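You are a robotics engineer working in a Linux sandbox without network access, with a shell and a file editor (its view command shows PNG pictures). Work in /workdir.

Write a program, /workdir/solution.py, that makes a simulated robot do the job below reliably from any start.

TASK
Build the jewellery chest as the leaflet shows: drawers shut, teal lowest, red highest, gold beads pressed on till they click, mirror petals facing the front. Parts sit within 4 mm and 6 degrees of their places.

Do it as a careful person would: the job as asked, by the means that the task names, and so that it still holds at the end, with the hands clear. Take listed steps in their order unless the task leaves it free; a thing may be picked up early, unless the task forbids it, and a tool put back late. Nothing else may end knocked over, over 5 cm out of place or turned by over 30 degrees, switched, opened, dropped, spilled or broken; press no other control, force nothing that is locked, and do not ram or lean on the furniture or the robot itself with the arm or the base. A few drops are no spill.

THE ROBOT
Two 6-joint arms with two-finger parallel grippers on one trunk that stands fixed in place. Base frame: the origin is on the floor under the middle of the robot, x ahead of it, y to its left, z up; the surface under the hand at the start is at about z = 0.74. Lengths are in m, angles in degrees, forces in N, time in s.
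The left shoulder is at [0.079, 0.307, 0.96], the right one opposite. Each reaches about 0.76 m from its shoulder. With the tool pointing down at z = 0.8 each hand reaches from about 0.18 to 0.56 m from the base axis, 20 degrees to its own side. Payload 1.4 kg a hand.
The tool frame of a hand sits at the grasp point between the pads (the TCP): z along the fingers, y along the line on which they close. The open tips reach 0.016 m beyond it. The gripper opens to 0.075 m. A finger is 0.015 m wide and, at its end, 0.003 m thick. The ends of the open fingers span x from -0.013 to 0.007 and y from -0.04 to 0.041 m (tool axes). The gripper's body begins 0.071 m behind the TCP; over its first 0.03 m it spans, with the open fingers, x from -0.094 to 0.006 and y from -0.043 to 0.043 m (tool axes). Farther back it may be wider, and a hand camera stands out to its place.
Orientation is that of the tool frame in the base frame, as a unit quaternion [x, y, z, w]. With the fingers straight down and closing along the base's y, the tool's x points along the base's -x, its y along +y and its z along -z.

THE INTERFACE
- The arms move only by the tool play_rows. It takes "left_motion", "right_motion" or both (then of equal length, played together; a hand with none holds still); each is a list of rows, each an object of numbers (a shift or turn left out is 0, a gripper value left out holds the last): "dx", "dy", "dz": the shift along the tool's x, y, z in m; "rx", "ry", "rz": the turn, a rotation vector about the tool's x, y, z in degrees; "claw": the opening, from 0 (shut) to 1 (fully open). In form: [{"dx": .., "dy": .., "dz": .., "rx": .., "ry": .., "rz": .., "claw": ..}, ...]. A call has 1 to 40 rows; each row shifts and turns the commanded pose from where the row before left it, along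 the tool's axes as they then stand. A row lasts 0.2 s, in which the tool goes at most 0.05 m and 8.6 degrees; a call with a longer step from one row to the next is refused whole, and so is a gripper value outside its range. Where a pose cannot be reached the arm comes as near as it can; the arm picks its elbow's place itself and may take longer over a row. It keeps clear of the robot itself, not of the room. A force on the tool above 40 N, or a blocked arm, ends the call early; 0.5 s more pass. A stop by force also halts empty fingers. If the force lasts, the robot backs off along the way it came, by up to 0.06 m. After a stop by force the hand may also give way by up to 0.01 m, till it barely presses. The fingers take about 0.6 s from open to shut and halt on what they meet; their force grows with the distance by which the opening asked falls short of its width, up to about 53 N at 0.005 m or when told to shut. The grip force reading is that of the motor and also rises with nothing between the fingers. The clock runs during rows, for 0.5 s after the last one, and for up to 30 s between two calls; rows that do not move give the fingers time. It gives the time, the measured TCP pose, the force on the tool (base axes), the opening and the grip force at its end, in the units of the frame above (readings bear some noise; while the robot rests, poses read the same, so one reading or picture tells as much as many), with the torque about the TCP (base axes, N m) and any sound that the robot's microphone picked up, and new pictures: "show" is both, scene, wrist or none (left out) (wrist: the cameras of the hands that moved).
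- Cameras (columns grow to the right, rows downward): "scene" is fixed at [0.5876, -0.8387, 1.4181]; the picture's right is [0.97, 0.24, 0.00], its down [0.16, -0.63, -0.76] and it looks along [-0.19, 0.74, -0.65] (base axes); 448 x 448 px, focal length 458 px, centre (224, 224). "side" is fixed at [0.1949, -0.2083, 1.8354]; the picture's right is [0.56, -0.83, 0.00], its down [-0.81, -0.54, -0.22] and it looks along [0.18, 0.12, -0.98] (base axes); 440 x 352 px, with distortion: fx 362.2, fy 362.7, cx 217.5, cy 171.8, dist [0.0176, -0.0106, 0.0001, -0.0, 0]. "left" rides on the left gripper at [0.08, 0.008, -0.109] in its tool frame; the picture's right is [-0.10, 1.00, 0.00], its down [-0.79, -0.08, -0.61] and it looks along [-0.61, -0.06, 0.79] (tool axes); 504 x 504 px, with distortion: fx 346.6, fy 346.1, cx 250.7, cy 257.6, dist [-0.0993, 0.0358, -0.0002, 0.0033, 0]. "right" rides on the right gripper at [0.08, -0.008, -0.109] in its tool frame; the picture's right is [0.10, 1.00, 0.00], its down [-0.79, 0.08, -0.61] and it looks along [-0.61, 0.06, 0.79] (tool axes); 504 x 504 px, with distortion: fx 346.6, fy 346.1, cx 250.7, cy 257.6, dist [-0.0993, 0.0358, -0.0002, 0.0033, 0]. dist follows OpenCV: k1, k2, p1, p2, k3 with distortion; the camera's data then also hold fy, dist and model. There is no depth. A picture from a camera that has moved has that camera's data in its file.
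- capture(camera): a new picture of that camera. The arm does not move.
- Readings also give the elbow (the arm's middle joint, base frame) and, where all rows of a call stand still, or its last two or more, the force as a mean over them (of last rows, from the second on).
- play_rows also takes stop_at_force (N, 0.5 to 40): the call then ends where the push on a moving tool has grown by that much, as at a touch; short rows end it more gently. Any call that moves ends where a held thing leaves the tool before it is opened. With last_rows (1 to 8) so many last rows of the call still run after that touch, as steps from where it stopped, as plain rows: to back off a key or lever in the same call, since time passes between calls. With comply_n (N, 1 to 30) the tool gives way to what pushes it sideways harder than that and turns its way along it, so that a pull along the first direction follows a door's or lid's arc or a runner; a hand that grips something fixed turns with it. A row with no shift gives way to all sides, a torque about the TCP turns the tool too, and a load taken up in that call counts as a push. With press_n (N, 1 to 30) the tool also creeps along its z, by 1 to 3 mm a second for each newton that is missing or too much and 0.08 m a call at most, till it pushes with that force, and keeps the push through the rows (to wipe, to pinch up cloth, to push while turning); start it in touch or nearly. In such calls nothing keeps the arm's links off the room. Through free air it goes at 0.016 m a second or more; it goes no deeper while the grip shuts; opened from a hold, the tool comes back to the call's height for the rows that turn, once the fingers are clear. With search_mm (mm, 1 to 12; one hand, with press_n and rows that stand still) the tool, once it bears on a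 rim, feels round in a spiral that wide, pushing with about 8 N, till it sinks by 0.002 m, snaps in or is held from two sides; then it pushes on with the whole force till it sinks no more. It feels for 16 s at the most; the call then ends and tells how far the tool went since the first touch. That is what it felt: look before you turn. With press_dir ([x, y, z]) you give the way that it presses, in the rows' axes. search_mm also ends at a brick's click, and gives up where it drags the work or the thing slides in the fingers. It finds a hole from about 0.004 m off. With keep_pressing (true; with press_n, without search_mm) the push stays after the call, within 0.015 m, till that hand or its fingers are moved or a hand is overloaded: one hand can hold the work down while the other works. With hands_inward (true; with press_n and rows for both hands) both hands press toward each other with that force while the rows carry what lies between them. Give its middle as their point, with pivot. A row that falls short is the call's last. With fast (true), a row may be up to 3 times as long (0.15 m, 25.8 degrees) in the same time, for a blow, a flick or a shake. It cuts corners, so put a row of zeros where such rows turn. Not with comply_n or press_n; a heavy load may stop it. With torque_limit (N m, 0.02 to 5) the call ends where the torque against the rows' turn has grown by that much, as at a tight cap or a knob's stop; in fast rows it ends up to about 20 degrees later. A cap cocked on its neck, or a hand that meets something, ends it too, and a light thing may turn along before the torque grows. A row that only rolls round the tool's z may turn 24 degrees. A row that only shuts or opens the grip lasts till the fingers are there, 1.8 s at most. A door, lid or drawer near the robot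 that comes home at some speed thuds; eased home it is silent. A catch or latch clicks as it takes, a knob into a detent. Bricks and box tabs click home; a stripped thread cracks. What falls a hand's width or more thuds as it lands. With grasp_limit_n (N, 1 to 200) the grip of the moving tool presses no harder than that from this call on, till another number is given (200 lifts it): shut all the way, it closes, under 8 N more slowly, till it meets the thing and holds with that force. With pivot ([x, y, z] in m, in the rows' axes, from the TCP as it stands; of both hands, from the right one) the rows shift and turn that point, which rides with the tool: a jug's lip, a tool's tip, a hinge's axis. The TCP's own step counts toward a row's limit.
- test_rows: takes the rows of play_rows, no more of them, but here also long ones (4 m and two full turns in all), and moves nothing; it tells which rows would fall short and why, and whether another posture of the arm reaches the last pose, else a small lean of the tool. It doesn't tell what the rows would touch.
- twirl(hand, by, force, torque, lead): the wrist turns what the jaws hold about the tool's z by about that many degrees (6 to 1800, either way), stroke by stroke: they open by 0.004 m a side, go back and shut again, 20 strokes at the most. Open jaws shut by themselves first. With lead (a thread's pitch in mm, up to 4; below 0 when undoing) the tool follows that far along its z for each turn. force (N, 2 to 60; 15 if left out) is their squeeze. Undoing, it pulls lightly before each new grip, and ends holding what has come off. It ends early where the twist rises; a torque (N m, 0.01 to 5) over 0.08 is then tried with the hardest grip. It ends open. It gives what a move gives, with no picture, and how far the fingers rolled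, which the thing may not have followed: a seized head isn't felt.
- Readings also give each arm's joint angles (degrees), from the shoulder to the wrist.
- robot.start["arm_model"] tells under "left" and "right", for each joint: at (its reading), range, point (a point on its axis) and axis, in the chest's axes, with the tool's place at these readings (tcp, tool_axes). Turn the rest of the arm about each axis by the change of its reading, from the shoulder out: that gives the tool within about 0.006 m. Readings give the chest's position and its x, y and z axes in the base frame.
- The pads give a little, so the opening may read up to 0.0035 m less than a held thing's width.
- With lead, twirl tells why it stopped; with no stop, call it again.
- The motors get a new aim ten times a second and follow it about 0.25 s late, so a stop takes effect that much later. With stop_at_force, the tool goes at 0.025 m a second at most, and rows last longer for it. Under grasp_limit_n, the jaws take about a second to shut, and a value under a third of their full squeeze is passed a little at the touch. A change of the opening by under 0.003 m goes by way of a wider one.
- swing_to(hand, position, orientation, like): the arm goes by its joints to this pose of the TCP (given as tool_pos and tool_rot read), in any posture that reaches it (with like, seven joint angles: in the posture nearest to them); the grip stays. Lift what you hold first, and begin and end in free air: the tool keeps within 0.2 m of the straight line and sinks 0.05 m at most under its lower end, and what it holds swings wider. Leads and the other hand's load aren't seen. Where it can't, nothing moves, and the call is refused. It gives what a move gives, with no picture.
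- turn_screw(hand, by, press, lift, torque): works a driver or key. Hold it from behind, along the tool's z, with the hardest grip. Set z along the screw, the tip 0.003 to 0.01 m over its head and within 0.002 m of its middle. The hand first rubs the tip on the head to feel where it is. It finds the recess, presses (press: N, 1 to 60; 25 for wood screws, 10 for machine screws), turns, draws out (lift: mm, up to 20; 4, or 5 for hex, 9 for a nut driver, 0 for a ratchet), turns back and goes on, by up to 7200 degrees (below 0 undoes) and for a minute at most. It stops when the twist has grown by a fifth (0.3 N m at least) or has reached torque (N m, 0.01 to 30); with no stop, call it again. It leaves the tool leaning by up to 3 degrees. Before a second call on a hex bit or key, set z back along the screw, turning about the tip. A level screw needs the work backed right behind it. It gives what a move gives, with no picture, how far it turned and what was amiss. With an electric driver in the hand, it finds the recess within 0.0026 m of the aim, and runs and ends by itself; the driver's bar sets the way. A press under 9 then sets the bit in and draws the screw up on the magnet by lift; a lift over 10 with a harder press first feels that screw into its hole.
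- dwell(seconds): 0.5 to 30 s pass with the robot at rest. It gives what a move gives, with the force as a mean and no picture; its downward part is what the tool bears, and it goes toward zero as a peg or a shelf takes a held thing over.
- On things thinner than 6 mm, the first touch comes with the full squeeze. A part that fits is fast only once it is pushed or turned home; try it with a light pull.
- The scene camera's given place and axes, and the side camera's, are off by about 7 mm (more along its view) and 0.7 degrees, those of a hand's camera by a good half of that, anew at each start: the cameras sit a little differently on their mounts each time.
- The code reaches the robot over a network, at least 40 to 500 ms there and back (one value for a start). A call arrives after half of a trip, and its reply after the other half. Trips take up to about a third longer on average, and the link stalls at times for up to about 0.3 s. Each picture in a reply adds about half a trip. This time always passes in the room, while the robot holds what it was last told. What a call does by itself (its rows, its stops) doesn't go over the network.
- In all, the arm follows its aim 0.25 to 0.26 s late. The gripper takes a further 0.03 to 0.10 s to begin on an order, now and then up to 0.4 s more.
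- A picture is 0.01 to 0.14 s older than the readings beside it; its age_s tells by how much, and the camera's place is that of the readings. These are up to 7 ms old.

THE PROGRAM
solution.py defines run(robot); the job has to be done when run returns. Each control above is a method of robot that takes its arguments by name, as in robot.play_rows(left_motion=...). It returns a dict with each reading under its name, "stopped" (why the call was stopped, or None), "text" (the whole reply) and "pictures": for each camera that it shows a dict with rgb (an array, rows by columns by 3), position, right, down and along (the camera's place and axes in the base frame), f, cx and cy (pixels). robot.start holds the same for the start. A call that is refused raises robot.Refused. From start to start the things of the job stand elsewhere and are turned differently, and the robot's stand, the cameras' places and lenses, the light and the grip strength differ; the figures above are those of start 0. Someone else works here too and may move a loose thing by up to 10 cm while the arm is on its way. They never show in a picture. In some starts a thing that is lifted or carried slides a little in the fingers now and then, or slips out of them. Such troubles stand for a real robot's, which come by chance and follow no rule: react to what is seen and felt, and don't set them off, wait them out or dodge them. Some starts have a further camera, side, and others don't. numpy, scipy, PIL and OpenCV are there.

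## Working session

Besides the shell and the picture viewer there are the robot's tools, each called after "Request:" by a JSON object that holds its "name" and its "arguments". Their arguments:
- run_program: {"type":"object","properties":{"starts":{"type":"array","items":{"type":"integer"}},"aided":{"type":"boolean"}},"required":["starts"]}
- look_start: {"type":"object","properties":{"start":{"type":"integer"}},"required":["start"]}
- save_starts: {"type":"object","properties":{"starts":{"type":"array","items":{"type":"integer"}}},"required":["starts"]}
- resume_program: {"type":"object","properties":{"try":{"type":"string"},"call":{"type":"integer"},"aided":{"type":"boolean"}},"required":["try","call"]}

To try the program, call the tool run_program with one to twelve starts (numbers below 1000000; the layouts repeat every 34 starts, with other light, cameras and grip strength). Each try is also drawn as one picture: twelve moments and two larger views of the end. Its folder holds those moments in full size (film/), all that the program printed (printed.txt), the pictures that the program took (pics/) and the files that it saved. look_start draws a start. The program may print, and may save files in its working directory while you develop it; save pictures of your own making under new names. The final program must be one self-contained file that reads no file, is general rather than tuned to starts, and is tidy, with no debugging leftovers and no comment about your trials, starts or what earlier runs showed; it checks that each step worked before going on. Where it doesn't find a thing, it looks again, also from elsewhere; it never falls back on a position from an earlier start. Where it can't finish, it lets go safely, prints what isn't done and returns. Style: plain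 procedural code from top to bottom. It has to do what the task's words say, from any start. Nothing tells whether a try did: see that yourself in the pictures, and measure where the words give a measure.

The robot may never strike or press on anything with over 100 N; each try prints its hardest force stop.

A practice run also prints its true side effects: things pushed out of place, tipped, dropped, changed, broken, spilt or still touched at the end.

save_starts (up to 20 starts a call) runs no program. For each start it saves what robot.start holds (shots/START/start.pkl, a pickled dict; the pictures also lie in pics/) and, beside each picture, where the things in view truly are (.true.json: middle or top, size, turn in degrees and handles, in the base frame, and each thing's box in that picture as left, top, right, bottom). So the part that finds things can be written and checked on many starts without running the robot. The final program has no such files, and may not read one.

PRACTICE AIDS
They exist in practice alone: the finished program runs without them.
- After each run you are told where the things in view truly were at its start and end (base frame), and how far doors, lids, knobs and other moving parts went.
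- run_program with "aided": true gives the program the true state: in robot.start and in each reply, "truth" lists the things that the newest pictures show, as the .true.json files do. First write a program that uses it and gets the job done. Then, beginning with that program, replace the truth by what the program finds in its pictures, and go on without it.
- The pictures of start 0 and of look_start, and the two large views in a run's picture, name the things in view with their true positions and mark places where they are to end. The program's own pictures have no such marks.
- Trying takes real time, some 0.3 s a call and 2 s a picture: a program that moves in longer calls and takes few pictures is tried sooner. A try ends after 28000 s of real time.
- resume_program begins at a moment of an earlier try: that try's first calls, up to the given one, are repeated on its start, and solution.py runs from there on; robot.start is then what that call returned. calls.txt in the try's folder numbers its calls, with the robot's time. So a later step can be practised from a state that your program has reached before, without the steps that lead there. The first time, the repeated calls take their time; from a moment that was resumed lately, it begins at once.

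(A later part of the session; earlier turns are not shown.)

```bash
cd /workdir; cat src/e_parts.py src/i_find.py src/j_survey.py
```

```text
# ---------------------------------------------------------------- the kit and the hands

def jig_shape():
    arms = (((53, 64), (41, 70)), ((35, 53), (59, 70)))
    return new_shape([("card", box(a * np.array(x), b * np.array(y), (0, 10))) for x, y in arms for a in (-1, 1) for b in (-1, 1)]
                     + [("card", box((2, 52), (122, 264), (0, 17))), ("card", box((-129, -97), (122, 264), (0, 13)))])


def plinth_shape():
    slots = [((-13.5, 16.5), (41.35, 46.65)), ((-13.5, 16.5), (-46.65, -41.35)), ((34.35, 39.65), (-15, 15))]
    return new_shape([("marble", box((-52, 52), (-58, 58), (0, 22)))], [("slot", box(x, y, (21.95, 22.05))) for x, y in slots])


def tab(half, root, tip):
    """A tab that tapers on all sides towards its tip."""
    return "card", np.vstack([box((-half, half), (-2.4, 2.4), (root, tip + 3 * np.sign(root - tip))),
                              box((1.7 - half, half - 1.7), (-0.5, 0.5), (tip,))])


def panel_shape(half, runners):
    pieces = [("faced", box((-half, half), (-2.5, 2.5), (0, 108.5))), tab(14.5, 0, -15), tab(14.5, 108.5, 115.5)]
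    return new_shape(pieces + [("card", box((-31, 31), (-9.5, -2.5), (z - 4, z))) for z in runners])


def top_shape():
    return new_shape([("marble", box((-47, 47), (-55, 55), (0, 11))), ("gold", box((9, 27), (-50, 50), (11, 22)))],
                     [("slot", box((15.25, 20.75), (y - 6.5, y + 6.5), (21.95, 22.05))) for y in (-36.5, 0, 36.5)])


def drawer_shape(colour):
    sides = [np.array([[x, side * y, z] for x, y in ((0, 37), (0, 40), (63, 40), (66.5, 37.5), (66.5, 37)) for z in (0.5, 30.5)])
             for side in (-1, 1)]
    peg = apply(pose((-5, 0, 16.5), turn(-Y * 90)), lathed([(3, 0), (3, 8), (2, 9.5)], 8))
    return new_shape([(colour, box((-5, 0), (-45, 45), (0, 33))), ("card", box((63.5, 66.5), (-37, 37), (0.5, 30.5))),
                      ("card", box((0, 63.5), (-37, 37), (0.5, 3.5))), ("card", peg)] + [("card", side) for side in sides])


def petal_shape(scale):
    outline = scale * np.array([(10, 0), (15, 2.5), (18.5, 6.5), (20.5, 12.5), (21.3, 20), (20.5, 31.5), (18, 41.5),
                                (13.5, 51.5), (7, 61.5), (0.3, 69)])
    return new_shape([("mirror", plate(outline, (-3, 2.5))), tab(6, 0, -10.5)])


def finger_pieces(side, gap=0):
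    """From sections of (height, far side, thickness); the side towards the camera is straight."""
    sections = [np.array([[x, side * (y + gap / 2), z] for x in (far, 6.3) for y in (0, thick)])
                for z, far, thick in ((16, -5, 1.6), (-3, -20, 5), (-23, -36, 11), (-42, -58, 20), (-60, -88, 23))]
    return [("hand", np.vstack(pair)) for pair in zip(sections[:-1], sections[1:])]


SHAPES = {
    "jig": jig_shape(), "plinth": plinth_shape(), "side": panel_shape(38, (36, 72)), "back": panel_shape(40.5, ()),
    "top": top_shape(), "teal": drawer_shape("teal"), "purple": drawer_shape("purple"), "red": drawer_shape("red"),
    "bead": new_shape([("gold", lathed([(7.6, -7.5), (8.85, -6), (8.85, 3.3), (5.8, 7.5)]))],
                      [("slot", lathed([(3.2, -7.55), (3.2, -7.45)]))], step=1.2),
    "tall": petal_shape(1.0), "short": petal_shape(0.66),
}
FINGERS = {side: new_shape(finger_pieces(side), step=3.5) for side in (-1, 1)}
PALM = new_shape([("hand", box((-94, 8), (-44, 44), (-82, -60))), ("hand", box((-78, -10), (-33, 33), (-200, -82)))], step=7)
MOUNT = new_shape([("hand", box((-10, 76), (-13, 13), (-124, -112))), ("hand", box((76, 104), (-20, 20), (-130, -101)))], step=6)

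FOREARM = new_shape([("hand", np.vstack([box((-35, 30), (-36, 36), (-35, 75)), box((215, 280), (-36, 36), (25, 95))]))], step=9)
WRIST = new_shape([("hand", box((0, 108), (-36, 36), (-35, 92)))], step=8)
TRUNK = new_shape([("hand", box((-200, 100), (-425, 425), (-175, -100))), ("hand", box((-200, 0), (-130, 130), (-300, 800)))]
                  + [("hand", box((-90, 90), (y - 90, y + 90), (-100, 30))) for y in (-300, 300)], step=100)
TABLE = new_shape([("card", box((-230, 500), (-700, 700), (-60, 0))),
                   ("card", np.vstack([box((122, 390), (-340, 340), (0,)), box((240, 330), (-340, 340), (262,))]))], step=100)

# Where the kit is laid out: kind, place and turn.  Each part is looked for before it is touched.
LAYOUT = {
    "jig": ("jig", (0, 0, 0), 0), "plinth": ("plinth", (0, 0, 0), 0),
    "first side panel": ("side", (27, 135, 17.5), 0), "second side panel": ("side", (27, 193, 17.5), 0),
    "back panel": ("back", (27, 251, 17.5), 0),
    "tall petal": ("tall", (-113, 135, 13), 0), "first short petal": ("short", (-113, 193, 13), 0),
    "second short petal": ("short", (-113, 251, 13), 0),
    "teal drawer": ("teal", (-128, -165, 0), 0), "purple drawer": ("purple", (2, -165, 0), 0), "red drawer": ("red", (2, -295, 0), 0),
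}
# The parts that lie about freely, and where the search for them begins.
STREWN = {"top": ("top", (-30, 380, 0), 0), "first bead": ("bead", (-108, -265, 7.5), 0),
          "second bead": ("bead", (-108, -315, 7.5), 0), "third bead": ("bead", (-108, -365, 7.5), 0)}


# ---------------------------------------------------------------- finding parts

def spread_doubt(part, shift, height, tilt, spin):
    """A doubt about a part's pose; a bead's turn hardly shows, so it is left alone unless the bead may lie on its side."""
    turns = np.array([tilt, tilt, spin]) * ((0, 0, 3 * part["fallen"]) if part["kind"] == "bead" else 1)
    return np.diag(np.r_[shift, shift, height, turns] ** 2)


def resting_poses(shape):
    """The poses in which a shape lies steadily on the board, the upright one first."""
    if shape is SHAPES["bead"]:
        on_side = [pose(Z * 8.85, turn(Z * yaw) @ turn(Y * 90)) for yaw in range(0, 360, 30)]
        return [pose(Z * 7.5), pose(Z * 7.5, turn(Y * 180))] + on_side
    hull, centre, poses = ConvexHull(shape["corners"]), centre_of(shape), []
    a, b, c = shape["corners"][hull.simplices.T]
    for plane in hull.equations[np.argsort(-length(cross(b - a, c - a)))]:
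        height, R = -(plane[:3] @ centre + plane[3]), Rotation.align_vectors([-Z], [plane[:3]])[0].as_matrix()
        corners = (shape["corners"] - centre) @ R.T
        footing = corners[corners[:, 2] < 1 - height, :2]
        if -ConvexHull(footing, qhull_options="QJ").equations[:, 2].max() > 0.3 * height:
            if all(T[2, :3] @ R[2] < 0.995 for T in poses):
                poses.append(pose(Z * height - R @ centre, R))
    return sorted(poses, key=lambda T: -T[2, 2])


def colour_match(view, shape, poses, free):
    """For each pose: how well the faces' colours show in the picture's free parts, and how much of them is in view."""
    eyes = apply(inverse(poses), view["pose"][None, :3, 3])
    scores, shares, areas = [], [], []
    for colour in np.unique(shape["face colours"]):
        faces = shape["faces"][shape["face colours"] == colour]
        count, faces = len(faces), faces[np.random.default_rng(0).permutation(len(faces))[:90]]
        facing = np.maximum((unit(eyes - faces[:, 0]) * faces[:, 1]).sum(2), 0) + 1e-6
        if len(poses) == 1:
            facing = facing * ~hidden(faces[:, 0] + 0.3 * faces[:, 1], eyes[0, 0], [(shape, np.eye(4))], 0) + 1e-6
        pixels = pixels_of(view, apply(poses, faces[:, 0]))
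        seen = facing * in_picture(view, pixels) * sample(free, pixels)
        scores.append(((seen * sample(view["like"][colour], pixels)).sum(1) + 0.2 * (facing - seen).sum(1)) / facing.sum(1))
        shares.append(seen.sum(1) / facing.sum(1))
        areas.append(np.sqrt(count * facing.mean(1)))
    weights = np.array(areas) / np.sum(areas, 0)
    return np.prod((np.array(scores) + 0.002) ** weights, 0), (weights * shares).sum(0)


def search(world, view, name, middle):
    """Distinct poses on the board, around the middle, at which the part's colours show; the best few."""
    part, chance = world["parts"][name], np.random.default_rng(0)
    shape = part["shape"]
    free, size = 1 - silhouette(view, screens_in(world, view, [name])), length(shape["high"] - shape["low"])
    # The table around the board has the colour of card.
    rows, columns = np.nonzero(view["like"]["card"] > 0.3)
    free[rows, columns] *= on_board(view, np.c_[columns, rows], -3)[1]
    rows, columns = np.mgrid[:free.shape[0]:6, :free.shape[1]:6]
    on_table = on_board(view, np.c_[columns.ravel(), rows.ravel()], (40, 110 if name == "top" else 30))[1]
    free *= cv2.resize(on_table.reshape(rows.shape).astype(np.float32), free.shape[::-1])
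    step, yaws = min(size / 6, 14), np.arange(0, 360, 20 if size > 40 else 360)
    x, y, yaw = (each.ravel() for each in np.meshgrid(*[middle[k] + np.arange(-150, 151, step) for k in (0, 1)], yaws))
    places = np.c_[x, y, 0 * x, 0 * x, 0 * x, yaw]
    places = places[(x > -250) & (x < 115) & in_picture(view, pixels_of(view, places[:, :3]), -1.2 * size / 2)]
    found, rests = [], resting_poses(shape)[:None if part["fallen"] else 1]
    for rest in rests[:1 if part["kind"] == "bead" else None] if len(places) else []:
        rough = colour_match(view, shape, nudged(np.eye(4), places) @ rest, free)[0]
        for _ in range(4):
            best = places[[rough.argmax()]]
            rough[(length(places[:, :2] - best[0, :2]) < size / 2) & (np.cos(np.radians(places[:, 5] - best[0, 5])) > 0.5)] = 0
            for spread in (1, 0.5, 0.25):
                noise = spread * chance.normal(size=(300, 6)) * (step / 2, step / 2, 0, 0, 0, 10)
                tried = np.vstack([best, best[chance.integers(len(best), size=300)] + noise])
                scores = colour_match(view, shape, nudged(np.eye(4), tried) @ rest, free)[0]
                best = tried[np.argsort(-scores)[:8]]
            found.append((scores.max(), nudged(np.eye(4), best[0]) @ rest))
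    found = [T for score, T in sorted(found, key=lambda each: -each[0])[:8] if score > 0.4]
    if found and part["kind"] == "bead" and part["fallen"]:
        # Colour does not tell how a bead lies.
        return [shifted(rest, found[0][:3, 3] * (1, 1, 0)) for rest in rests]
    return found


def refit(world, view, name, doubt, T=None):
    """Fits a free part to the view.  Gives its pose, how well its edges and colours bear that out, and the share of it in view."""
    part, screens = world["parts"][name], screens_in(world, view, [name])
    T, support = fit_bodies([(view, screens)], [(part["shape"], part["pose"] if T is None else T)], doubt)
    colour, share = np.ravel(colour_match(view, part["shape"], T[None], 1 - silhouette(view, screens)))
    off_colour = share > 0.15 and colour - 0.2 * (1 - share) < 0.28 * share
    return T, support - off_colour * (0.3 if part["kind"] == "bead" else 0.15), share


def recognise(world, view, name, middle):
    """Looks in the view for a part, where it is taken to be and around the middle.  Tells whether it showed.

    A part that turns up only partly in view is not yet sure.  One that has fallen may lie anyhow, and lean on things."""
    part, found = world["parts"][name], [(0, None, False)]
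    if part["known"]:
        T, support, share = refit(world, view, name, spread_doubt(part, 2.5, 1, 1.5, 2))
        found = [(support - 0.1 * part["fallen"], T, share > 0.4 or not part["fallen"])]
    for guess in search(world, view, name, middle) if middle is not None and (found[0][0] < 0.75 or part["fallen"]) else []:
        for height, tilt, odds in ((0, 0, 0.05), (3, 7, 0.15)) if part["fallen"] else ((1.5, 2.5, 0.05),):
            T, support, share = refit(world, view, name, spread_doubt(part, 4, height, tilt, 5), guess)
            found.append((support - odds - max(0.5 - share, 0), T, share > 0.8))
    support, T, sure = max(found, key=lambda each: each[0])
    if support > 0.55:
        part.update(pose=T, known=True, sure=sure)
    return support > 0.55


def bore_shows(view, T):
    """Above zero if a bead's bore faces the camera and shows as a dark spot, below zero if it should but does not."""
    rings = apply(T, lathed([(0.5, -7.5), (5.4, -7.5)]))
    middle, rim = np.median(sample(view["log"], pixels_of(view, rings))[:, 0].reshape(2, -1), 1)
    return (T[:3, 2] @ unit(T[:3, 3] - view["pose"][:3, 3]) > 0.3) * (min(rim - middle, 0.6) - 0.25)


def study_bead(world, hand, name):
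    """Finds out how a fallen bead lies: from above by its outline, then from one end by its bore."""
    part, sights, wishes = world["parts"][name], [], {"steep": 85}
    for _ in range(2):
        view = look_at(world, hand, part["pose"][:3, 3] + box((-10, 10), (-10, 10), (0,)), distance=160, but=[name], **wishes)
        if view:
            sights.append((view, screens_in(world, view, [name])))
            fits = [fit_bodies(sights, [(part["shape"], shifted(rest, part["pose"][:3, 3] * (1, 1, 0)))], spread_doubt(part, 2, 0, 0, 4))
                    for rest in resting_poses(part["shape"])]
            part["pose"] = max(fits, key=lambda fit: fit[1] + sum(bore_shows(each, fit[0]) for each, _ in sights))[0]
        wishes = {"steep": 35, "along": part["pose"][:3, 2]} if abs(part["pose"][2, 2]) < 0.5 else {"steep": 45}


def find(world, name):
    """Looks for a part where it was last, then ever farther around, from changing sides.  Notes what else shows."""
    part = world["parts"][name]
    middle = (part["shape"]["low"] + part["shape"]["high"]) / 2
    last = apply(part["pose"], middle)
    spots = sorted((np.array([x, y, 10.0]) for x in (-140, 20) for y in range(-420, 421, 140)), key=lambda spot: length(spot - last))
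    glimpsed = False
    for count, spot in enumerate([last, last] + spots):
        spot = apply(part["pose"], middle) if glimpsed else spot
        targets = outline_near(world, [name], spot) if glimpsed else spot + box((-50, 0, 50), (-50, 0, 50), (0,))
        nearer = min(HANDS, key=lambda hand: length(true_base(world["arms"][hand])[:3, 3] - spot))
        for hand in (nearer, OTHER[nearer])[::-1 if count == 1 and not glimpsed else 1]:
            view = park(world, OTHER[hand]) and look_at(world, hand, targets, steep=60, distance=250, but=[name])
            if view:
                break
        part["fallen"] |= count > 4 and not glimpsed
        glimpsed = view and recognise(world, view, name, spot)
        if glimpsed and part["sure"]:
            for other, each in world["parts"].items():
                place = each["pose"][:3, 3]
                if not (each["sure"] or each["holder"]) and in_picture(view, pixels_of(view, place), 40):
                    recognise(world, view, other, None if each["known"] else place)
            if part["kind"] == "bead" and part["fallen"]:
                study_bead(world, hand, name)
            return True
    part["known"] = False
    return False


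# ---------------------------------------------------------------- getting one's bearings

def measure_seat(arm, picture):
    """Where the camera sits on the hand, from the open fingertips in its picture."""
    tips = new_shape([piece for side in (-1, 1) for piece in finger_pieces(side, arm["gap"])[:2]], step=1.5)
    tips.update({key: tips[key][tips["edges"][:, 0, 2] > -20] for key in ("edges", "edge colours")})
    view = dict(new_view(picture), pose=arm["camera"])
    T, support = fit_bodies([(view, [])], [(tips, np.eye(4))], np.diag([4.0, 4, 4, 0, 0, 0]) ** 2)
    if support > 0.45:
        arm["usual"][SEAT][:3] = arm["error"][SEAT][:3] = -T[:3, 3]
        arm["spread"][SEAT][:3] = 0.3


def survey(world):
    """Finds the board with each hand's camera, and takes a first measure of each arm's errors."""
    for hand in HANDS:
        measure_seat(world["arms"][hand], world["robot"].start["pictures"][hand])
        resync(world, hand)
    for hand in ("right", "left"):
        arm, other, side = world["arms"][hand], world["arms"][OTHER[hand]], 1 if hand == "left" else -1
        park(world, OTHER[hand])
        for x, y in ((0, 0), (0, 120 * side), (-60, -100 * side), (60, 0), (-60, 220 * side)):
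            if not arm["sightings"]:
                look_at(world, hand, (x, y, 22), steep=55, distance=330)
        if not arm["sightings"]:
            return False
        if not other["sightings"]:
            for k in (12, 13, 17):
                other["usual"][k] = other["error"][k] = arm["error"][k]
            other["spread"][12:14] = 20
            other["doubt"] = np.diag(other["spread"] ** 2)
        look_at(world, hand, (0, 0, 22), heading=-70 * side, steep=55, distance=230)
        look_at(world, hand, (0, 0, 22), heading=0, steep=40, distance=220)
    return True
```

```bash
cd /workdir; cat lg; cat sm; ./sm 039 | cut -c1-220; W=130 ./lg 039_start187 "===== second bead" 120
```

```text
#!/bin/bash
# lg RUN [from-pattern] : compact log (free strokes hidden)
f=$(ls /workdir/runs/$1*/log.txt | head -1)
awk -v p="${2:-.}" '$0~p{on=1} on' $f | grep -v 'stroke . \[[^t]*$' | grep -v '> grip\|> let_go' | cut -c1-${W:-130} | head -${3:-70}
#!/bin/bash
# sm RUN : per-job times and mishaps
for d in /workdir/runs/$1*; do echo "## $(basename $d)"; python3 - $d <<'PY'
import sys,re
L=open(sys.argv[1]+'/log.txt').read().split('\n'); out=[]; cur=None
for l in L:
    p=l.split()
    if len(p)<2: continue
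    if p[1]=='=====':
        cur=[' '.join(p[2:])[:9].replace(' ','_'),int(p[0]),{}]; out.append(cur)
    elif cur:
        k=None
        if p[1]=='<': k='!'+p[2]
        elif p[1]=='travel': k='!travel'
        elif p[1]=='>' and p[2] in('take_aim','rub','press','find','set_down','hand_over','steady'): k=p[2][:4]
        elif p[1]=='stroke' and 'tip' in l: k='pk'
        elif p[1]=='!!': k='snap' if 'snap' in l else 'SHORT' if 'short by' in l else 'THUD' if 'thud' in l else 'STOP'
        if k: cur[2][k]=cur[2].get(k,0)+1
    t=p[0]
for c,n in zip(out,out[1:]+[[0,int(t)]]):
    d={k:v for k,v in c[2].items() if not(k in('take','pk','snap') and v==1)}
    print(' %s:%d%s'%(c[0],n[1]-c[1],'('+' '.join(k+(str(v) if v>1 else '') for k,v in d.items())+')' if d else ''),end='')
print()
PY
done
## 039_start174
 first_sid:46 second_si:110(hand pk2 rub2) back_pane:138(hand2) top:119(hand2) teal_draw:118(pres) purple_dr:87(pres) red_drawe:87(pres) first_bea:47 second_be:95(stea pk2 rub) third_bea:146(stea2 pres) first_sho:57 seco
## 039_start182
 first_sid:44 second_si:88(hand rub) back_pane:137(hand2) top:76(hand) teal_draw:121(!pick find pres) purple_dr:106(pres) red_drawe:107(pres) first_bea:57(pk2 rub) second_be:159(take2 stea2 pk6 rub5 !peck) third_bea:163(
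## 039_start187
 first_sid:55(pk2 rub) second_si:97(hand) back_pane:139(hand2 pk2 rub) top:82(hand) teal_draw:120(pk2 rub pres) purple_dr:106(pres) red_drawe:106(pres) first_bea:57 second_be:377(take4 stea4 pk10 rub11 !peck2 !drive !put
## 039_start197
 first_sid:56 second_si:99(hand) back_pane:147(hand2) top:216(hand3 take2 pk5 rub4 !peck) teal_draw:170(hand pres) purple_dr:116(pres) red_drawe:98(pres) first_bea:68(pk2 rub) second_be:93(stea) third_bea:101(stea) first
833 ===== second bead
833 plan second bead 3.3s [('right', 1, 0, 12, -0.3, 0.0, -1.0, 17)] 
833 > pick second bead
 848 look#57 r  [-0.3 0.9 0.2 0.1 -0.1 0.1]
 848 fit 57 bead [-0.6 0 0.2 0 0 0] 0.97
  854 claw right 0.00 -> 16.90
856 > put second bead T[-49 0 74.5 -35.2 -84.9 35.2]
 877 > take_aim second bead T[-49 0 74.5 -35.2 -84.9 35.2]
  877 look#58 r  [-1.1 0.5 -0.6 0.1 -0.1 0]
  877 fit 58 purple [-1.1 -1.4 0.4 0.1 -0.1 0.2] 0.82
  884 look#59 l  [0.2 -1.2 -0.6 -0.1 0 -0.3]
  884 fit 59 purple [2.2 -0.1 0.8 -0.1 0.2 1.7] 0.81
  884 fit 58 bead [-0.5 0.4 1.6 0 0 0] 0.58
  884 fit 59 bead [-3.6 -1 -0.5 0 0 0] 0.71
 884 > steady left T[-58 1.2 74 -31.4 99 -41]
  889 claw left 0.00 -> 0.10
  899 shove 25.00
  900   push [-1.4 -0.7 -7.2 0.1 0.2 -0.1] lead [0.3 0.7 -4.7 0.3 -0.1 0.5] F [0.8, -0.8, 0.5]
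  900   push [-0.5 -1.1 -13.2 -0.2 0 0.1] lead [-0.2 1.5 -5.9 0.6 0 0.2] F [2.1, -0.8, 0.8]
  901   push [0 -0.4 -14.6 0.1 -0.3 0.3] lead [-0.6 1.4 -10.6 0.4 0.4 0.1] F [1.1, -2.7, 4.1]
  902   push [0.2 -0.6 -15.1 0.3 -0.8 0.4] lead [-0.9 1.8 -15 0.2 0.9 -0.2] F [-0.2, -1.9, 5.0]
  903   push [0.2 -0.7 -15.5 0.3 -0.9 0.2] lead [-1.1 2.2 -18.7 0 1.4 -0.2] F [0.1, -1.4, 6.5]
  904   push [0.2 -0.8 -15.9 -0.3 -1.3 0.1] lead [-1.3 2.8 -22.1 0.5 2.2 -0.2] F [-0.3, -0.9, 5.7]
  904   push [0 -0.4 -16.3 -0.3 -1.3 0.1] lead [-1.4 2.8 -25.7 0.6 2.7 -0.2] F [-3.5, 1.2, 5.5]
  905   push [0 -0.5 -16.4 -0.3 -1.1 -0.1] lead [-1.4 3.1 -27.1 0.7 3 -0.1] F [-4.4, 1.6, 4.8]
 905 look#60 r  [-0.9 0.2 -0.2 0 0 0]
 905 fit 60 purple [-1.4 -1.6 0.5 0 -0.1 -0.2] 0.94
 907 > peck second bead T[-49 0 74.5 -35.2 -84.9 35.2] arr
  909 stroke r [3.5 0.8 -0.7 -1 -0.2 0.1]  tip [3.5 0.9 -0.7]
  909 > rub right [1 0 0] -3
  914 stroke r [3.9 -0.7 -1.3 -1 0.3 0.2]  tip [3.9 -0.6 -1.3]
  914 > rub right [1 0 0] -3
  919 stroke r [4.6 -0.5 -0.5 -0.9 0.1 0]  tip [4.6 -0.5 -0.5]
  919 > rub right [1 0 0] -3
  924 stroke r [4.4 -0.2 0.3 -1 0.1 0]  tip [4.4 -0.2 0.3]
  924 > rub right [1 0 0] -3
  926 pecked [-4.2 1.4 0.1 -1.7 0 -0.3]
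 926 < peck False 
 933 > take_aim second bead T[-49 0 74.5 -35.2 -84.9 35.2]
  933 look#61 r  [-0.9 0.8 0 0 -0.1 -0.1]
  933 fit 61 purple [-4.5 -1.1 0.1 0.1 -0.1 0] 0.86
  942 look#62 l  [-0.4 1.1 -0.1 0 0 0.2]
  942 fit 62 purple [1 -0.7 0.3 0 0 0.1] 0.83
  942 fit 61 bead [0.1 0.1 -0.9 0 0 0] 0.80
  942 fit 62 bead [-3.1 -0.9 -1 0 0 0] 0.96
 947 > steady left T[-55 1.9 76 -31.4 99 -41]
  951 claw left 0.00 -> 0.30
  957 shove 25.00
  958   push [-1.6 -1.7 -2.6 -0.2 -0.1 0.1] lead [1.6 0.6 -0.6 0 -0.5 0.2] F [3.0, -4.1, 1.1]
  959   push [-0.7 -0.6 -6.1 -0.2 -0.2 0.2] lead [1.4 0.3 0.2 0.1 -0.4 0] F [-2.1, 0.9, -0.2]
  960   push [0.5 -0.3 -8.1 -0.3 -0.4 0.3] lead [0.5 0.2 -1.4 0.3 -0.1 -0.2] F [4.5, -4.1, 0.7]
  960   push [0.5 -0.1 -7.2 -0.3 -0.2 0.4] lead [0.2 0.1 -4.4 0.4 -0.1 -0.3] F [2.4, -1.9, -0.4]
  961   push [-0.2 -1.3 -9.5 -0.3 -0.3 0] lead [0.7 1.4 -4.8 0.5 0 -0.1] F [0.6, -0.8, 0.7]
  962   push [-0.4 1 -14.4 0 0 0] lead [1.1 -0.5 -1.1 0.3 -0.1 -0.2] F [-4.6, 3.8, -1.4]
  963   push [-1.2 -2.2 -14.9 -0.2 0 -0.3] lead [1.3 3.1 -13.8 1.2 0.6 0.1] F [1.2, -2.7, 1.6]
  964   push [0.6 -2.7 -16 -0.6 -0.2 -0.2] lead [-0.1 4.6 -16.6 1.7 0.8 0.2] F [-3.3, 0.6, 2.8]
  965   push [0.3 -4.7 -16.5 -1 -0.6 -0.3] lead [-0.3 7.8 -20.9 2.3 1.2 0.3] F [-2.8, 1.3, 2.9]
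  966   push [0.7 -5.2 -16.4 -1.2 -0.8 -0.4] lead [-1 10.3 -25 2.9 1.7 0.6] F [1.9, -3.0, 6.1]
  966   push [0.6 -5 -16.6 -1.1 -0.8 -0.4] lead [-1.3 12.3 -27.5 3.3 2 0.7] F [0.1, -0.7, 6.2]
 966 look#63 r  [-0.9 0.2 0.1 -0.1 0 0]
 966 fit 63 purple [-4.8 -2.3 0.3 -0.2 -0.1 -0.1] 0.79
 969 > peck second bead T[-49 0 74.5 -35.2 -84.9 35.2] arr
  971 stroke r [3.8 0.7 0 -1 -0.1 0]  tip [3.8 0.7 0]
  971 > rub right [1 0 0] -3
  975 stroke r [3.7 0.6 -0.4 -0.8 -0.2 -0.1]  tip [3.7 0.5 -0.3]
  975 > rub right [1 0 0] -3
  980 stroke r [4.3 -0.6 0.4 -1.1 0 -0.1]  tip [4.3 -0.7 0.5]
  980 > rub right [1 0 0] -3
  984 stroke r [4.3 0.3 0.5 -0.7 0.1 0.2]  tip [4.3 0.3 0.5]
  984 > rub right [1 0 0] -3
  987 pecked [-4.4 1.6 -2 -1.7 -0.2 -0.4]
 987 < peck False 
 994 > take_aim second bead T[-49 0 74.5 -35.2 -84.9 35.2]
  994 look#64 r  [-0.9 0.3 -0.2 0.1 -0.1 -0.1]
  994 fit 64 purple [2.3 -1.3 0.6 0.1 -0.1 0.4] 0.97
  1007 look#65 l  [0 -1.1 0 -0.1 0.1 -0.1]
  1007 fit 65 purple [2.5 -0.7 0.8 0.1 0.1 1.1] 0.83
  1007 fit 64 bead [-0.1 0.2 0.4 0 0 0] 0.89
  1007 fit 65 bead [4.8 1.3 1.4 0 0 0] 0.77
 1007 > steady left T[-59.7 0.4 74.2 -31.4 99 -41]
  1012 claw left 0.00 -> 0.00
  1018 shove 25.00
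  1018   push [-1.6 -1.7 -4.5 -0.2 -0.2 0.2] lead [1.1 1 1.3 0 -0.4 0.1] F [2.3, -2.3, 0.5]
  1020   push [-0.9 -1.5 -9.8 0.1 0 0.3] lead [0.4 2.1 -7 0.4 0.3 0] F [0.8, 0.0, 1.1]
  1020   push [-0.3 -1.4 -15.4 0.2 0.1 0.3] lead [0.1 2.8 -6.8 0.3 0.2 -0.1] F [0.1, 0.0, 1.2]
  1021   push [0.6 -1.4 -15.1 -0.3 -0.5 0.2] lead [-0.8 3.4 -12.7 0.8 0.8 -0.1] F [0.8, -1.6, 2.7]
  1022   push [0.6 -1.1 -16.3 -0.4 -0.6 0] lead [-1.1 3.8 -14.9 0.9 1.1 0] F [-5.0, 3.6, 2.8]
  1023   push [1.2 -1.9 -16.2 -0.6 -1 0] lead [-2.1 5.1 -19.6 1.3 1.7 0] F [-0.2, -0.5, 5.4]
  1024   push [0.8 -2 -16.6 -0.7 -0.9 0.1] lead [-2.3 6.1 -22.6 1.6 2 -0.1] F [-1.9, 0.7, 4.6]
  1024   push [0.9 -2.3 -16.7 -0.7 -1 0] lead [-2.9 7.4 -26.4 1.9 2.5 -0.1] F [-2.7, 0.5, 5.7]
  1025   push [0.8 -2.2 -16.8 -0.7 -0.9 0] lead [-3.2 8.2 -27.5 2.1 2.7 0] F [-3.0, 0.2, 5.5]
 1025 look#66 r  [-0.6 0.1 0 0 0 0]
 1025 fit 66 purple [-4.6 -2.1 0.2 0 -0.1 0] 0.84
 1027 > peck second bead T[-49 0 74.5 -35.2 -84.9 35.2] arr
  1029 stroke r [7.9 -0.5 -0.6 -0.3 0.1 0]  tip [7.9 -0.5 -0.7]
  1029 pecked [-1.6 -0.5 -0.6 -0.3 0.1 0]
 1029 > drive second bead T[-49 0 74.5 -35.2 -84.9 35.2] 0
  1029 shove 9.58
  1030   push [0.8 0.1 -0.1 -0.5 -0.1 0] lead [7 1.7 -0.7 0.8 -0.1 0.2] F [-5.1, -0.8, 1.9]
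  1031   push [2 0.5 0 -0.9 -0.1 -0.2] lead [10.1 1.1 -0.7 1.4 0 0.4] F [-7.6, -1.9, 3.9]
  1032   push [3.4 0.7 0.5 -1.2 -0.2 -0.4] lead [13.4 0.5 -1.1 2.1 0.1 0.7] F [-9.3, -0.9, 2.8]
  1032   push [4.5 0.5 1.2 -1.3 -0.2 -0.5] lead [17.1 0.2 -1.9 2.7 0.1 1] F [-10.0, -1.8, 2.3]
  1033   push [6.5 0.8 2.1 -1 -0.4 -0.4] lead [19.8 -0.4 -3.2 2.8 0.3 1.1] F [-11.1, -0.4, 2.7]
  1034   push [7.4 0.8 2.2 -0.8 -0.4 -0.6] lead [20.8 -0.8 -4.1 3.1 0.5 1.5] F [-12.8, -1.1, 4.5]
  1035   push [8.5 0.7 1.7 -0.4 -0.3 -0.4] lead [20.5 -1 -4.5 3 0.5 1.5] F [-13.6, -1.9, 3.2]
  1036   push [9.3 1 1.5 -0.3 -0.3 -0.3] lead [20.7 -1.5 -5 3.1 0.6 1.6] F [-12.0, -1.9, 3.0]
  1036   push [14.7 -0.8 -0.8 0.3 0.3 0.3] lead [16 -0.2 -3.3 2.6 0.1 1.1] F [-9.9, 0.6, 1.9]
  1036 > rub right [1 0 0] 0
  1039 shove 8.00
  1040   push [-1.2 -0.2 0.1 -0.9 0 -0.2] lead [9.1 1.8 -0.8 1.2 -0.1 0.5] F [-5.0, -1.1, 2.5]
  1041   push [-0.8 0.2 0.1 -1.1 0.1 -0.1] lead [10.9 1.4 -0.8 1.8 -0.3 0.5] F [-6.8, 0.2, 1.7]
  1042   push [-0.3 0.4 -0.7 -1.2 0.1 -0.1] lead [14.3 0.9 0 2.3 -0.3 0.5] F [-11.6, -2.6, 4.4]
  1042 > rub right [1 0 0] 0
  1044 shove 8.00
  1045   push [-0.9 -0.3 0.4 -1 0.2 -0.6] lead [8.7 1.9 -1.2 1.3 -0.4 0.8] F [-6.0, -1.1, 0.8]
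  1046   push [-0.1 -0.2 -0.1 -1.4 -0.2 -0.4] lead [10.5 1.8 -0.7 2.1 -0.1 0.8] F [-8.7, -2.8, 3.3]
  1047   push [0.3 -0.1 -0.4 -1.4 -0.2 -0.4] lead [14.4 1.6 -0.3 2.6 -0.1 1] F [-10.0, -2.7, 3.2]
  1048   push [0.5 -0.1 -0.4 -1.3 -0.2 -0.4] lead [18.1 1.5 0 3 0 1.2] F [-10.6, -1.6, 2.3]
  1048 > rub right [1 0 0] 0
 1050 < drive False 
```

```bash
cd /workdir; cat src/k_plan.py; grep -n "def " src/b_arm.py src/d_shape.py
```

```text
# ---------------------------------------------------------------- choosing grasps

BACK_OFF = pose(-Z * 45)
HOVER = 22
# Depth and cost of the pinches, straight or aslant, that take a plate which lies flat.
FLAT = ((15.2, 60), (16.7, 75))
# The hand as a few balls, (x, z, radius) in the tool frame, for a first guess at whether two hands fit.
HAND_BALLS = np.array([(0, 9, 8), (-6, -5, 14), (-15, -25, 23), (-28, -48, 34), (-66, -68, 40), (-20, -72, 40),
                       (-44, -125, 42), (-44, -185, 48), (45, -118, 16), (90, -115, 24)], float)


def pinches_of(kind):
    """Places to pinch a part: point, closing axis, width, the spot (x, z) of the pads that meets the point, cost."""
    if kind in ("side", "back"):
        spots = [(0, 95, 0), (-24, 95, 0.5), (24, 95, 0.5), (-24, 52, 0.5), (24, 52, 0.5), (-24, 14, 1), (24, 14, 1), (0, 12, 1)]
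        return ([((x, 0, z), Y, 5, (0.5, 0), cost) for x, z, cost in spots] + [((0, 0, 112), X, 29, (x, 8), 25) for x in (4.5, 5.5, 6.5)]
                + [((0, 0, -7), X, 29, (1.5, 11), 60)] + [((0, 0, -7), X, 29, (x, depth), cost) for x in (1.5, -2.8) for depth, cost in FLAT])
    if kind == "top":
        rim = [(-35, -30), (-35, 0), (-35, 30), (-20, -43), (-20, 43)]
        return ([((18, y, 17), X, 18, (0.5, depth), abs(y) / 40) for y in (-30, 0, 30) for depth in (11, 13)]
                + [((x, y, 5.5), Z, 11, (0.5, 2), 1 + abs(y) / 40) for x, y in rim])
    if kind == "bead":
        return [((0, 0, 0), Y, 17.5, (x, 12.3), abs(x - 0.5) / 3) for x in (-2.2, 0.5, 3.3)]
    if kind in ("tall", "short"):
        height = SHAPES[kind]["high"][2]
        spots = [(0, 0, 1.5), (0, 0.45, 0), (0, 0.7, 0.5), (0, 0.82, 1.5), (-0.15, 0.5, 1), (0.15, 0.5, 1)]
        return ([((x * height, 0, z * height), Y, 5.5, (0.5, 7), cost) for x, z, cost in spots]
                + [((0, 0, z * height), X, width * height, (0.5, depth), cost)
                   for z, width, depth, cost in [(0.29, 0.617, 8, 5), (0.52, 0.585, 8, 6)] + [(0.29, 0.617, *each) for each in FLAT]])
    peg = [((-10, 0, 16.5), turn(roll * X) @ Y, 6, (x, 11.5), abs(roll) / 30) for roll in (-60, -30, 0, 30, 60) for x in (-4.5, 5.5)]
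    return peg + [((x, side * 38.5, z), Y, 3, (0.5, 10), 4) for side in (-1, 1) for x, z in ((18, 24), (21, 29))]


def grasps_for(world, part):
    """Tool poses on a part, with their widths and costs: its pinches at every angle that it leaves free.

    Beads and drawers are taken from above, unless they have fallen."""
    kind = part["kind"]
    small = kind in ("bead", "teal", "purple", "red")
    key = "grasps", kind, small and not part["fallen"]
    if key not in world:
        grasps = []
        for point, axis, width, (x, z), cost in pinches_of(kind):
            for y in (axis, -axis):
                for along in turn(np.arange(0, 360, 7.5 if small else 15)[:, None] * axis) @ (Y if axis[0] else X):
                    G = pose(point, np.c_[cross(y, along), y, along]) @ pose((-x, 0, -z))
                    hands = hand_bodies(G, width + 5) + [finger for shift in (2.5 * (width < 4) * X, -12 * Z)
                                                         for finger in hand_bodies(G @ pose(shift), width + 26)[1:3]]
                    if (along[2] < -0.35 or not key[2]) and distance_to(SHAPES[kind], skin_of(hands)).min() > 0.8:
                        grasps.append((G, width, cost))
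        world[key] = [np.array(column, float) for column in zip(*grasps)]
    return world[key]


def spins_of(kind):
    """The turns that leave a part as it is."""
    return pose(R=turn(np.arange(0, 360, {"bead": 15, "back": 180}.get(kind, 360))[:, None] * Z))


def posture_cost(arm, q):
    margin = joint_margin(arm, q).min(0)
    return np.where(margin > 1.5, np.maximum(14 - margin, 0) / 4, np.inf)


def crowding(spare):
    """The cost of having so little room."""
    return np.where(spare > 1.5, np.maximum(7 - spare, 0) ** 2 / 2, np.inf)


def opening_at(arm, q, width, bodies):
    """How wide the fingers are best opened around a part of this width in these postures, and the room left then."""
    spare = [room(arm, q, width + extra, bodies).min() for extra in (22, 14, 8)]
    best = np.argmax(np.minimum(spare, (6, 4.5, 3)) + (0.2, 0.1, 0))
    return width + (22, 14, 8)[best], spare[best]


def meeting(world, name, giver, held, taken, widths):
    """Joint angles for the giver at which the part can change from the one grasp to the other."""
    one, two, chance, count = world["arms"][giver], world["arms"][OTHER[giver]], world["chance"], 1500
    R = hand_turns(chance, (-30, 110) if giver == "right" else (-110, 30), (0, 110), (-115, 115), count)
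    giving = pose(between_arms(world) + chance.uniform((230, -90, -70), (390, 90, 60), (count, 3)), R)
    taking = giving @ inverse(held) @ taken
    q, p = (joints_to(arm, np.stack([T, T @ BACK_OFF])) for arm, T in ((one, giving), (two, taking)))
    cost = posture_cost(one, q) + posture_cost(two, p) + length(q[0] - one["q"]) / 100 + np.abs(p[0, :, 5]) / 100
    cost += np.maximum(np.abs(p[1, :, 0]) - 60, 0) / 10 + np.maximum(-190 - giving[:, 0, 3], 0) / 30
    cost[joint_margin(two, p).min(0) < 8] = np.inf
    bodies, load = obstacles(world, [name]), [(world["parts"][name]["shape"], inverse(held))]
    for i in [i for i in np.argsort(cost)[:25] if cost[i] < 6]:
        if min(room(two, p[:, i], widths[1] + 26, arm_bodies(one, q[0, i], widths[0])).min(),
               room(one, q[:, i], widths[0] + 22, arm_bodies(two, p[0, i], widths[1])).min()) < 7:
            return None
        if min(leeway(two, p[:, i], one, q[0, i]).min(), room(one, q[:, i], widths[0] + 22, bodies, load).min() - 15,
               room(two, p[:, i], widths[1] + 26, bodies).min() - 15) > 10:
            return q[0, i]
    return None


def cheapest_chain(starts, swaps, ends):
    """The (hand, grasp) steps, with up to three changes of hand, that cost least in all."""
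    best = np.inf, None
    for hand in HANDS:
        value, came = starts[hand], []
        for _ in range(4):
            total = value + ends[hand]
            if total.min() < best[0]:
                chain = [(hand, total.argmin())]
                for origin in came[::-1]:
                    chain.insert(0, (OTHER[chain[0][0]], origin[chain[0][1]]))
                best = total.min(), chain
            through = value[:, None] + swaps[hand]
            value, came, hand = through.min(0), came + [through.argmin(0)], OTHER[hand]
    return best[1]


def plan(world, name, job):
    """How the part gets from where it is to the goal: a list of steps, each with a hand and its grasp.

    The first step has the part's pose to pick it at, later ones a meeting, the last one the goal as turned.
    Where there is no way to the goal, the last step lacks it, and the part is only to be laid down better."""
    part, arms, way = world["parts"][name], world["arms"], job["way"]
    goal = shifted(job["goal"], -job["short"] * way)
    (grasps, widths, costs), spins, bodies = grasps_for(world, part), spins_of(part["kind"]), obstacles(world, [name])
    if part["holder"]:
        grasps = np.concatenate([grasps, inverse(part["pose"])[None]])
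        widths, costs = np.r_[widths, arms[part["holder"]]["gap"]], np.r_[costs, 0]
    poses = {"pick": pose_of(world, name) @ spins, "put": goal @ spins}
    lever = length(cross(grasps[:, :3, 3] - centre_of(part["shape"]), way @ goal[:3, :3]))
    joints, cost, guessed, costs = {}, {}, {}, {hand: costs / 2 for hand in HANDS}
    for step in part["tried"]:
        costs[step["hand"]] += 2 * np.exp(-length(difference(grasps, step["grasp"]) / np.repeat((12, 25), 3)) ** 2)
    miss = (job["goal"] - poses["pick"][0])[:3, 3]
    out = (miss @ way - job["entry"] - 12) * way if length(cross(miss, way)) < 12 and miss @ way < job["entry"] + 5 else 32 * Z
    outside = (job["short"] - job["entry"]) * way
    for end, clear in (("pick", [out]), ("put", [outside - 14 * way, outside + job["aside"] - (HOVER + 3) * way])):
        T = poses[end][:, None] @ grasps
        outline = np.array([np.vstack([apply(P, shape["corners"]) for shape, P in hand_bodies(np.eye(4), width + 8)]) for width in widths])
        guessed[end] = crowding(clearance(apply(T, outline), bodies, 8).min(-1))
        for hand in HANDS:
            joints[end, hand] = joints_to(arms[hand], np.stack([T @ BACK_OFF, T] + [shifted(T, shift) for shift in clear]))
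            cost[end, hand] = guessed[end] + posture_cost(arms[hand], joints[end, hand]) + costs[hand]
            cost[end, hand] += (1 + T[..., 2, 2]) / 2 + (lever / 20 if end == "put" else 0)
            if end == "pick" and part["holder"]:
                cost[end, hand] = np.where((np.arange(len(grasps)) == len(grasps) - 1) & (hand == part["holder"]), 0, np.inf)[None]
    balls = apply(grasps, HAND_BALLS[:, :2] @ [X, Z]).astype(np.float32)
    apart = np.min([length(balls[:, None, k] - balls[None, :, m]) - HAND_BALLS[k, 2] - HAND_BALLS[m, 2]
                    for k in range(len(HAND_BALLS)) for m in range(len(HAND_BALLS))], 0)
    swaps = {hand: np.where(apart > 6, 4 + np.maximum(30 - apart, 0) / 10 + costs[OTHER[hand]], np.inf) for hand in HANDS}
    checked, laying = {}, 200 + 25 * grasps[:, 2, 2]
    for count in range(750):
        ends = {hand: np.minimum(cost["put", hand].min(0) + np.where(count < 600, 0, np.inf), laying) for hand in HANDS}
        chain = cheapest_chain({hand: cost["pick", hand].min(0) for hand in HANDS}, swaps, ends)
        if chain is None:
            break
        steps = [{"hand": hand, "grasp": grasps[i], "width": widths[i], "out": out} for hand, i in chain]
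        for end, k in (("put", -1), ("pick", 0))[:1 if part["holder"] else 2]:
            hand, i = chain[k]
            spin = cost[end, hand][:, i].argmin()
            if end == "put" and ends[hand][i] == laying[i]:
                continue
            if (end, hand, spin, i) not in checked:
                q = joints[end, hand][:, spin, i]
                opening, spare = opening_at(arms[hand], q[:2], widths[i], bodies)
                spare = min(spare, room(arms[hand], q[1:], widths[i], bodies).min())
                cost[end, hand][spin, i] += max(crowding(spare) - guessed[end][spin, i], 0) + (widths[i] + 22 - opening) / 7
                checked[end, hand, spin, i] = True
                break
            steps[k][end] = poses[end][spin]
        else:
            for step, (hand, i), (_, j) in zip(steps[1:], chain, chain[1:]):
                if (hand, i, j) not in checked:
                    checked[hand, i, j] = meeting(world, name, hand, grasps[i], grasps[j], widths[[i, j]])
                step["meeting"] = checked[hand, i, j]
                if step["meeting"] is None:
                    swaps[hand][i, j] = np.inf
                    break
            else:
                return steps
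    return None
src/b_arm.py:22:def new_arm(start, hand):
src/b_arm.py:32:def read_pose(reply, hand):
src/b_arm.py:36:def given_pose(picture):
src/b_arm.py:41:def forward(base, q):
src/b_arm.py:50:def joints_for(base, T):
src/b_arm.py:68:def reach_of(q):
src/b_arm.py:74:def gravity_torques(q):
src/b_arm.py:83:def true_base(arm):
src/b_arm.py:87:def bend_of(arm, q):
src/b_arm.py:92:def camera_seat(arm):
src/b_arm.py:96:def twists(points, axes, at):
src/b_arm.py:101:def true_camera(arm, q):
src/b_arm.py:113:def learn_errors(arm):
src/d_shape.py:5:def box(x, y, z):
src/d_shape.py:9:def plate(outline, y):
src/d_shape.py:14:def lathed(outline, sides=16):
src/d_shape.py:20:def spaced(a, b, step):
src/d_shape.py:25:def colour_of(colour, normal):
src/d_shape.py:30:def new_shape(pieces, marks=(), step=3.0):
src/d_shape.py:70:def centre_of(shape):
src/d_shape.py:74:def distance_to(shape, points):
src/d_shape.py:81:def clearance(points, bodies, enough=30.0):
src/d_shape.py:93:def hidden(points, eye, bodies, margin):
```

```bash
cd /workdir; cat > tmp/beadstat.py <<'E'
import sys,glob,re
for d in sorted(sum([glob.glob(f'runs/{r}*') for r in sys.argv[1:]],[])):
    on=False; out=''
    for l in open(d+'/log.txt'):
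        p=l.split()
        if len(p)<2: continue
        if p[1]=='=====':
            on='bead' in l
            if on: out+='\n  '+p[2][:3]+':'
        elif on:
            if '> take_aim' in l: out+=' |A'
            elif p[1]=='fit' and p[3] in('teal','purple','red'): out+=' d(%s)'%' '.join(l.split('[')[1].split()[:3])
            elif p[1]=='fit' and p[3]=='bead' and '|A' in out.split('\n')[-1] and 'SNAP' not in out.split('\n')[-1]: out+=' b(%s)'%' '.join(l.split('[')[1].split()[:3])
            elif '> steady' in l: out+=' S'
            elif 'tip' in l and p[1]=='stroke': out+=' t%s'%l.split('tip [')[1].split()[0]
            elif '> rub' in l: out+='r'
            elif '> drive' in l: out+=' D'
            elif 'snap' in l: out+=' SNAP'
            elif '> press' in l: out+=' PRESS'
    print(d[5:],out)
E
python tmp/beadstat.py 037 039 | cut -c1-420
```

```text
037_start140 
  fir: |A d(1.1 -0.7 0) d(2.5 -0.8 0.5) b(-0.1 0 -0.7) b(-3.5 -0.2 0.2) SNAP t6.4 D
  sec: |A d(-1.7 -1.2 0.4) d(2.1 -0.4 0.9) b(-0.3 -0.1 1.2) b(-6.1 -1.8 -0.9) SNAP t7.6 D
  thi: |A d(0.6 -0.4 0.5) d(0.6 -0.4 0.5) b(-0.5 0.2 1.2) b(-0.4 -0.2 0.8) t8.3 D Srrr |A d(-3.3 -1.2 0.8) d(-4.2 -0.1 -0.1) b(0.3 0 -1) b(0 0 0) t8.8 D S SNAP
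037_start148 
  fir: |A d(2.4 0.5 -0.2) d(0.7 0 0.2) b(-0.2 1 -1.5) b(0 0.2 -0.5) t8.9 D SNAP
  sec:
  thi: |A d(-0.2 -1.1 0.3) d(0.9 0.8 0) b(-0.3 0.3 0.5) b(-2.9 -1.4 -0.8) t7.1 D Srrr |A d(-2.6 -0.4 1.3) d(-3.1 0.5 0.5) b(0.5 1.3 -0.8) b(0 0 0) t8.4 D S SNAP
037_start153 
  fir: |A d(0.4 -0.2 0) d(0.7 -0.6 0.5) b(0 -0.5 0.2) b(-1.4 0 -0.1) t8.1 D SNAP
  sec: |A d(-0.3 -0.1 0.5) d(0.1 -0.1 0.8) b(0.2 -0.5 -0.2) b(-1.4 -0.4 0.3) t8.4 D S SNAP
  thi: |A d(0.3 -2.8 0.1) d(2.1 -0.4 1) b(-0.1 0.2 0.1) b(0 0 0) t7.9 D Srrr |A d(-12.9 0.9 0.9) d(-12.3 -0.2 0) b(-0.5 -0.3 0.8) b(-1.5 -0.7 -0.8) t9.3 D Srrr |A d(13.1 -0.5 -0.6) d(0.1 -1.1 0.6) b(0.7 0.2 -1.1) b(-0.5 -0.4 0.5) t9 D Srrr |A d(0.8 -1.9 0.1) d(-2.1 -0.2 0.8) b(0.3 0 -0.5) b(1.3 0.6 0.5) t7.5 D S SNAP
037_start163 
  fir: |A d(0.1 -0.3 0) d(0.4 -1 0.4) b(0 0.5 0.1) b(-1.7 0 0.1) t2r t8.4 D SNAP
  sec: |A d(1.4 -0.5 0.1) d(2.2 -1.2 0.5) b(-0.1 -0.5 0.8) b(-3.3 0.2 -1.1) t7.2 D S SNAP
  thi: |A d(0.7 -1.8 -0.7) d(0.1 0.6 0.8) b(-0.7 -0.3 1.6) b(-1.4 -0.2 -0.5) t8.7 D S SNAP
039_start174 
  fir: |A d(1.5 0.4 0.1) d(2.3 -0.5 0.2) b(-0.1 0.4 0.8) b(-1.5 0.1 -0.5) SNAP t7.4 D
  sec: |A d(-1.2 -0.3 0.2) d(0.9 0.2 0.8) b(-0.8 2.8 0.6) b(-4.2 -1.1 -1.5) S d(-1.3 -0.6 0.2) t2.7r t7.7 D SNAP
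  thi: |A d(0.2 -0.4 0.3) d(0.9 -0.1 0.3) b(-0.2 0.3 0.4) b(0 0 0) S d(0.3 -0.6 0.3) t8.4 D SNAP PRESS S
039_start182 
  fir: |A d(0.4 -0.5 -0.1) d(3 -0.9 0.5) b(0 0 -0.3) b(-4.1 0 -0.4) t-0.8r SNAP t6.3 D
  sec: |A d(-0.9 0.1 0.8) d(2.3 0 0) b(-0.7 0.9 0.1) b(-5 -2.5 -0.2) S d(-0.8 0.1 0.9) t2.1r t2r t2.2r t2.3r |A d(-1.4 -0.2 0.9) d(0.8 0.5 0.1) b(0.3 -0.3 0.4) b(0.9 1 0.1) S d(-0.6 -1.9 1.1) t3.7r t8.5 D SNAP
  thi: |A d(0.6 -2 0.1) d(1 -0.3 0.4) b(0.2 0 -0.5) b(-2.7 -0.3 -0.6) S d(0.6 -0.4 0.2) t3.9r |A d(0.3 0.3 0.3) d(2.9 -0.2 0.6) b(0.3 0.5 -0.6) b(-2.1 -0.1 0.6) S d(0.6 0.5 -0.1) t2.6r |A d(-11.5 -1.1 -0.1) d(-10.5 -2.1 0.1) b(1.1 0.2 -1.6) b(1.9 0.7 0.8) S d(0.4 -0.3 0.9) t9.7 Dr SNAP
039_start187 
  fir: |A d(1.3 -0.1 0.2) d(-1 0.9 -0.7) b(0 -0.4 -0.3) b(-0.7 -0.1 0) t8.5 D SNAP
  sec: |A d(-1.1 -1.4 0.4) d(2.2 -0.1 0.8) b(-0.5 0.4 1.6) b(-3.6 -1 -0.5) S d(-1.4 -1.6 0.5) t3.5r t3.9r t4.6r t4.4r |A d(-4.5 -1.1 0.1) d(1 -0.7 0.3) b(0.1 0.1 -0.9) b(-3.1 -0.9 -1) S d(-4.8 -2.3 0.3) t3.8r t3.7r t4.3r t4.3r |A d(2.3 -1.3 0.6) d(2.5 -0.7 0.8) b(-0.1 0.2 0.4) b(4.8 1.3 1.4) S d(-4.6 -2.1 0.2) t7.9 Drrr b(-0.2 1 -0.1) b(0.7 0.1 0) b(0.7 0.1 0) b(-0.8 -0.2 0) b(0.1 0 -1.6) b(-0.7 -0.1 0) b(0.1 0 -1.3)
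  thi: |A d(0.6 -2.3 -0.4) d(2 -1.6 0.7) b(0.2 0 -0.4) b(-4.1 -1.1 -1.7) S d(0.7 -0.6 0.4) t2.4r |A d(0 -0.3 0) d(1.2 -1.2 0.5) b(0.5 0.3 -0.7) b(1.1 -0.1 2) S d(-0.1 -0.5 0) t8.1 D SNAP
039_start197 
  fir: |A d(1.2 -0.2 0.1) d(1 -1 0.3) b(0 -0.6 -0.3) b(-2 -0.1 -0.2) t1.7r t7.2 D SNAP
  sec: |A d(0.4 -0.9 0.3) d(1.7 -0.8 0.4) b(-0.2 -0.8 0.9) b(-4.3 -0.2 -1.1) S d(0.3 -1 0.3) SNAP t7.7 D
  thi: |A d(0.5 -1 -0.9) d(1.3 0.1 0.2) b(-0.3 0 0.5) b(-2.7 -0.5 -0.4) S d(1 -2.2 0.9) SNAP t8.2 D
```

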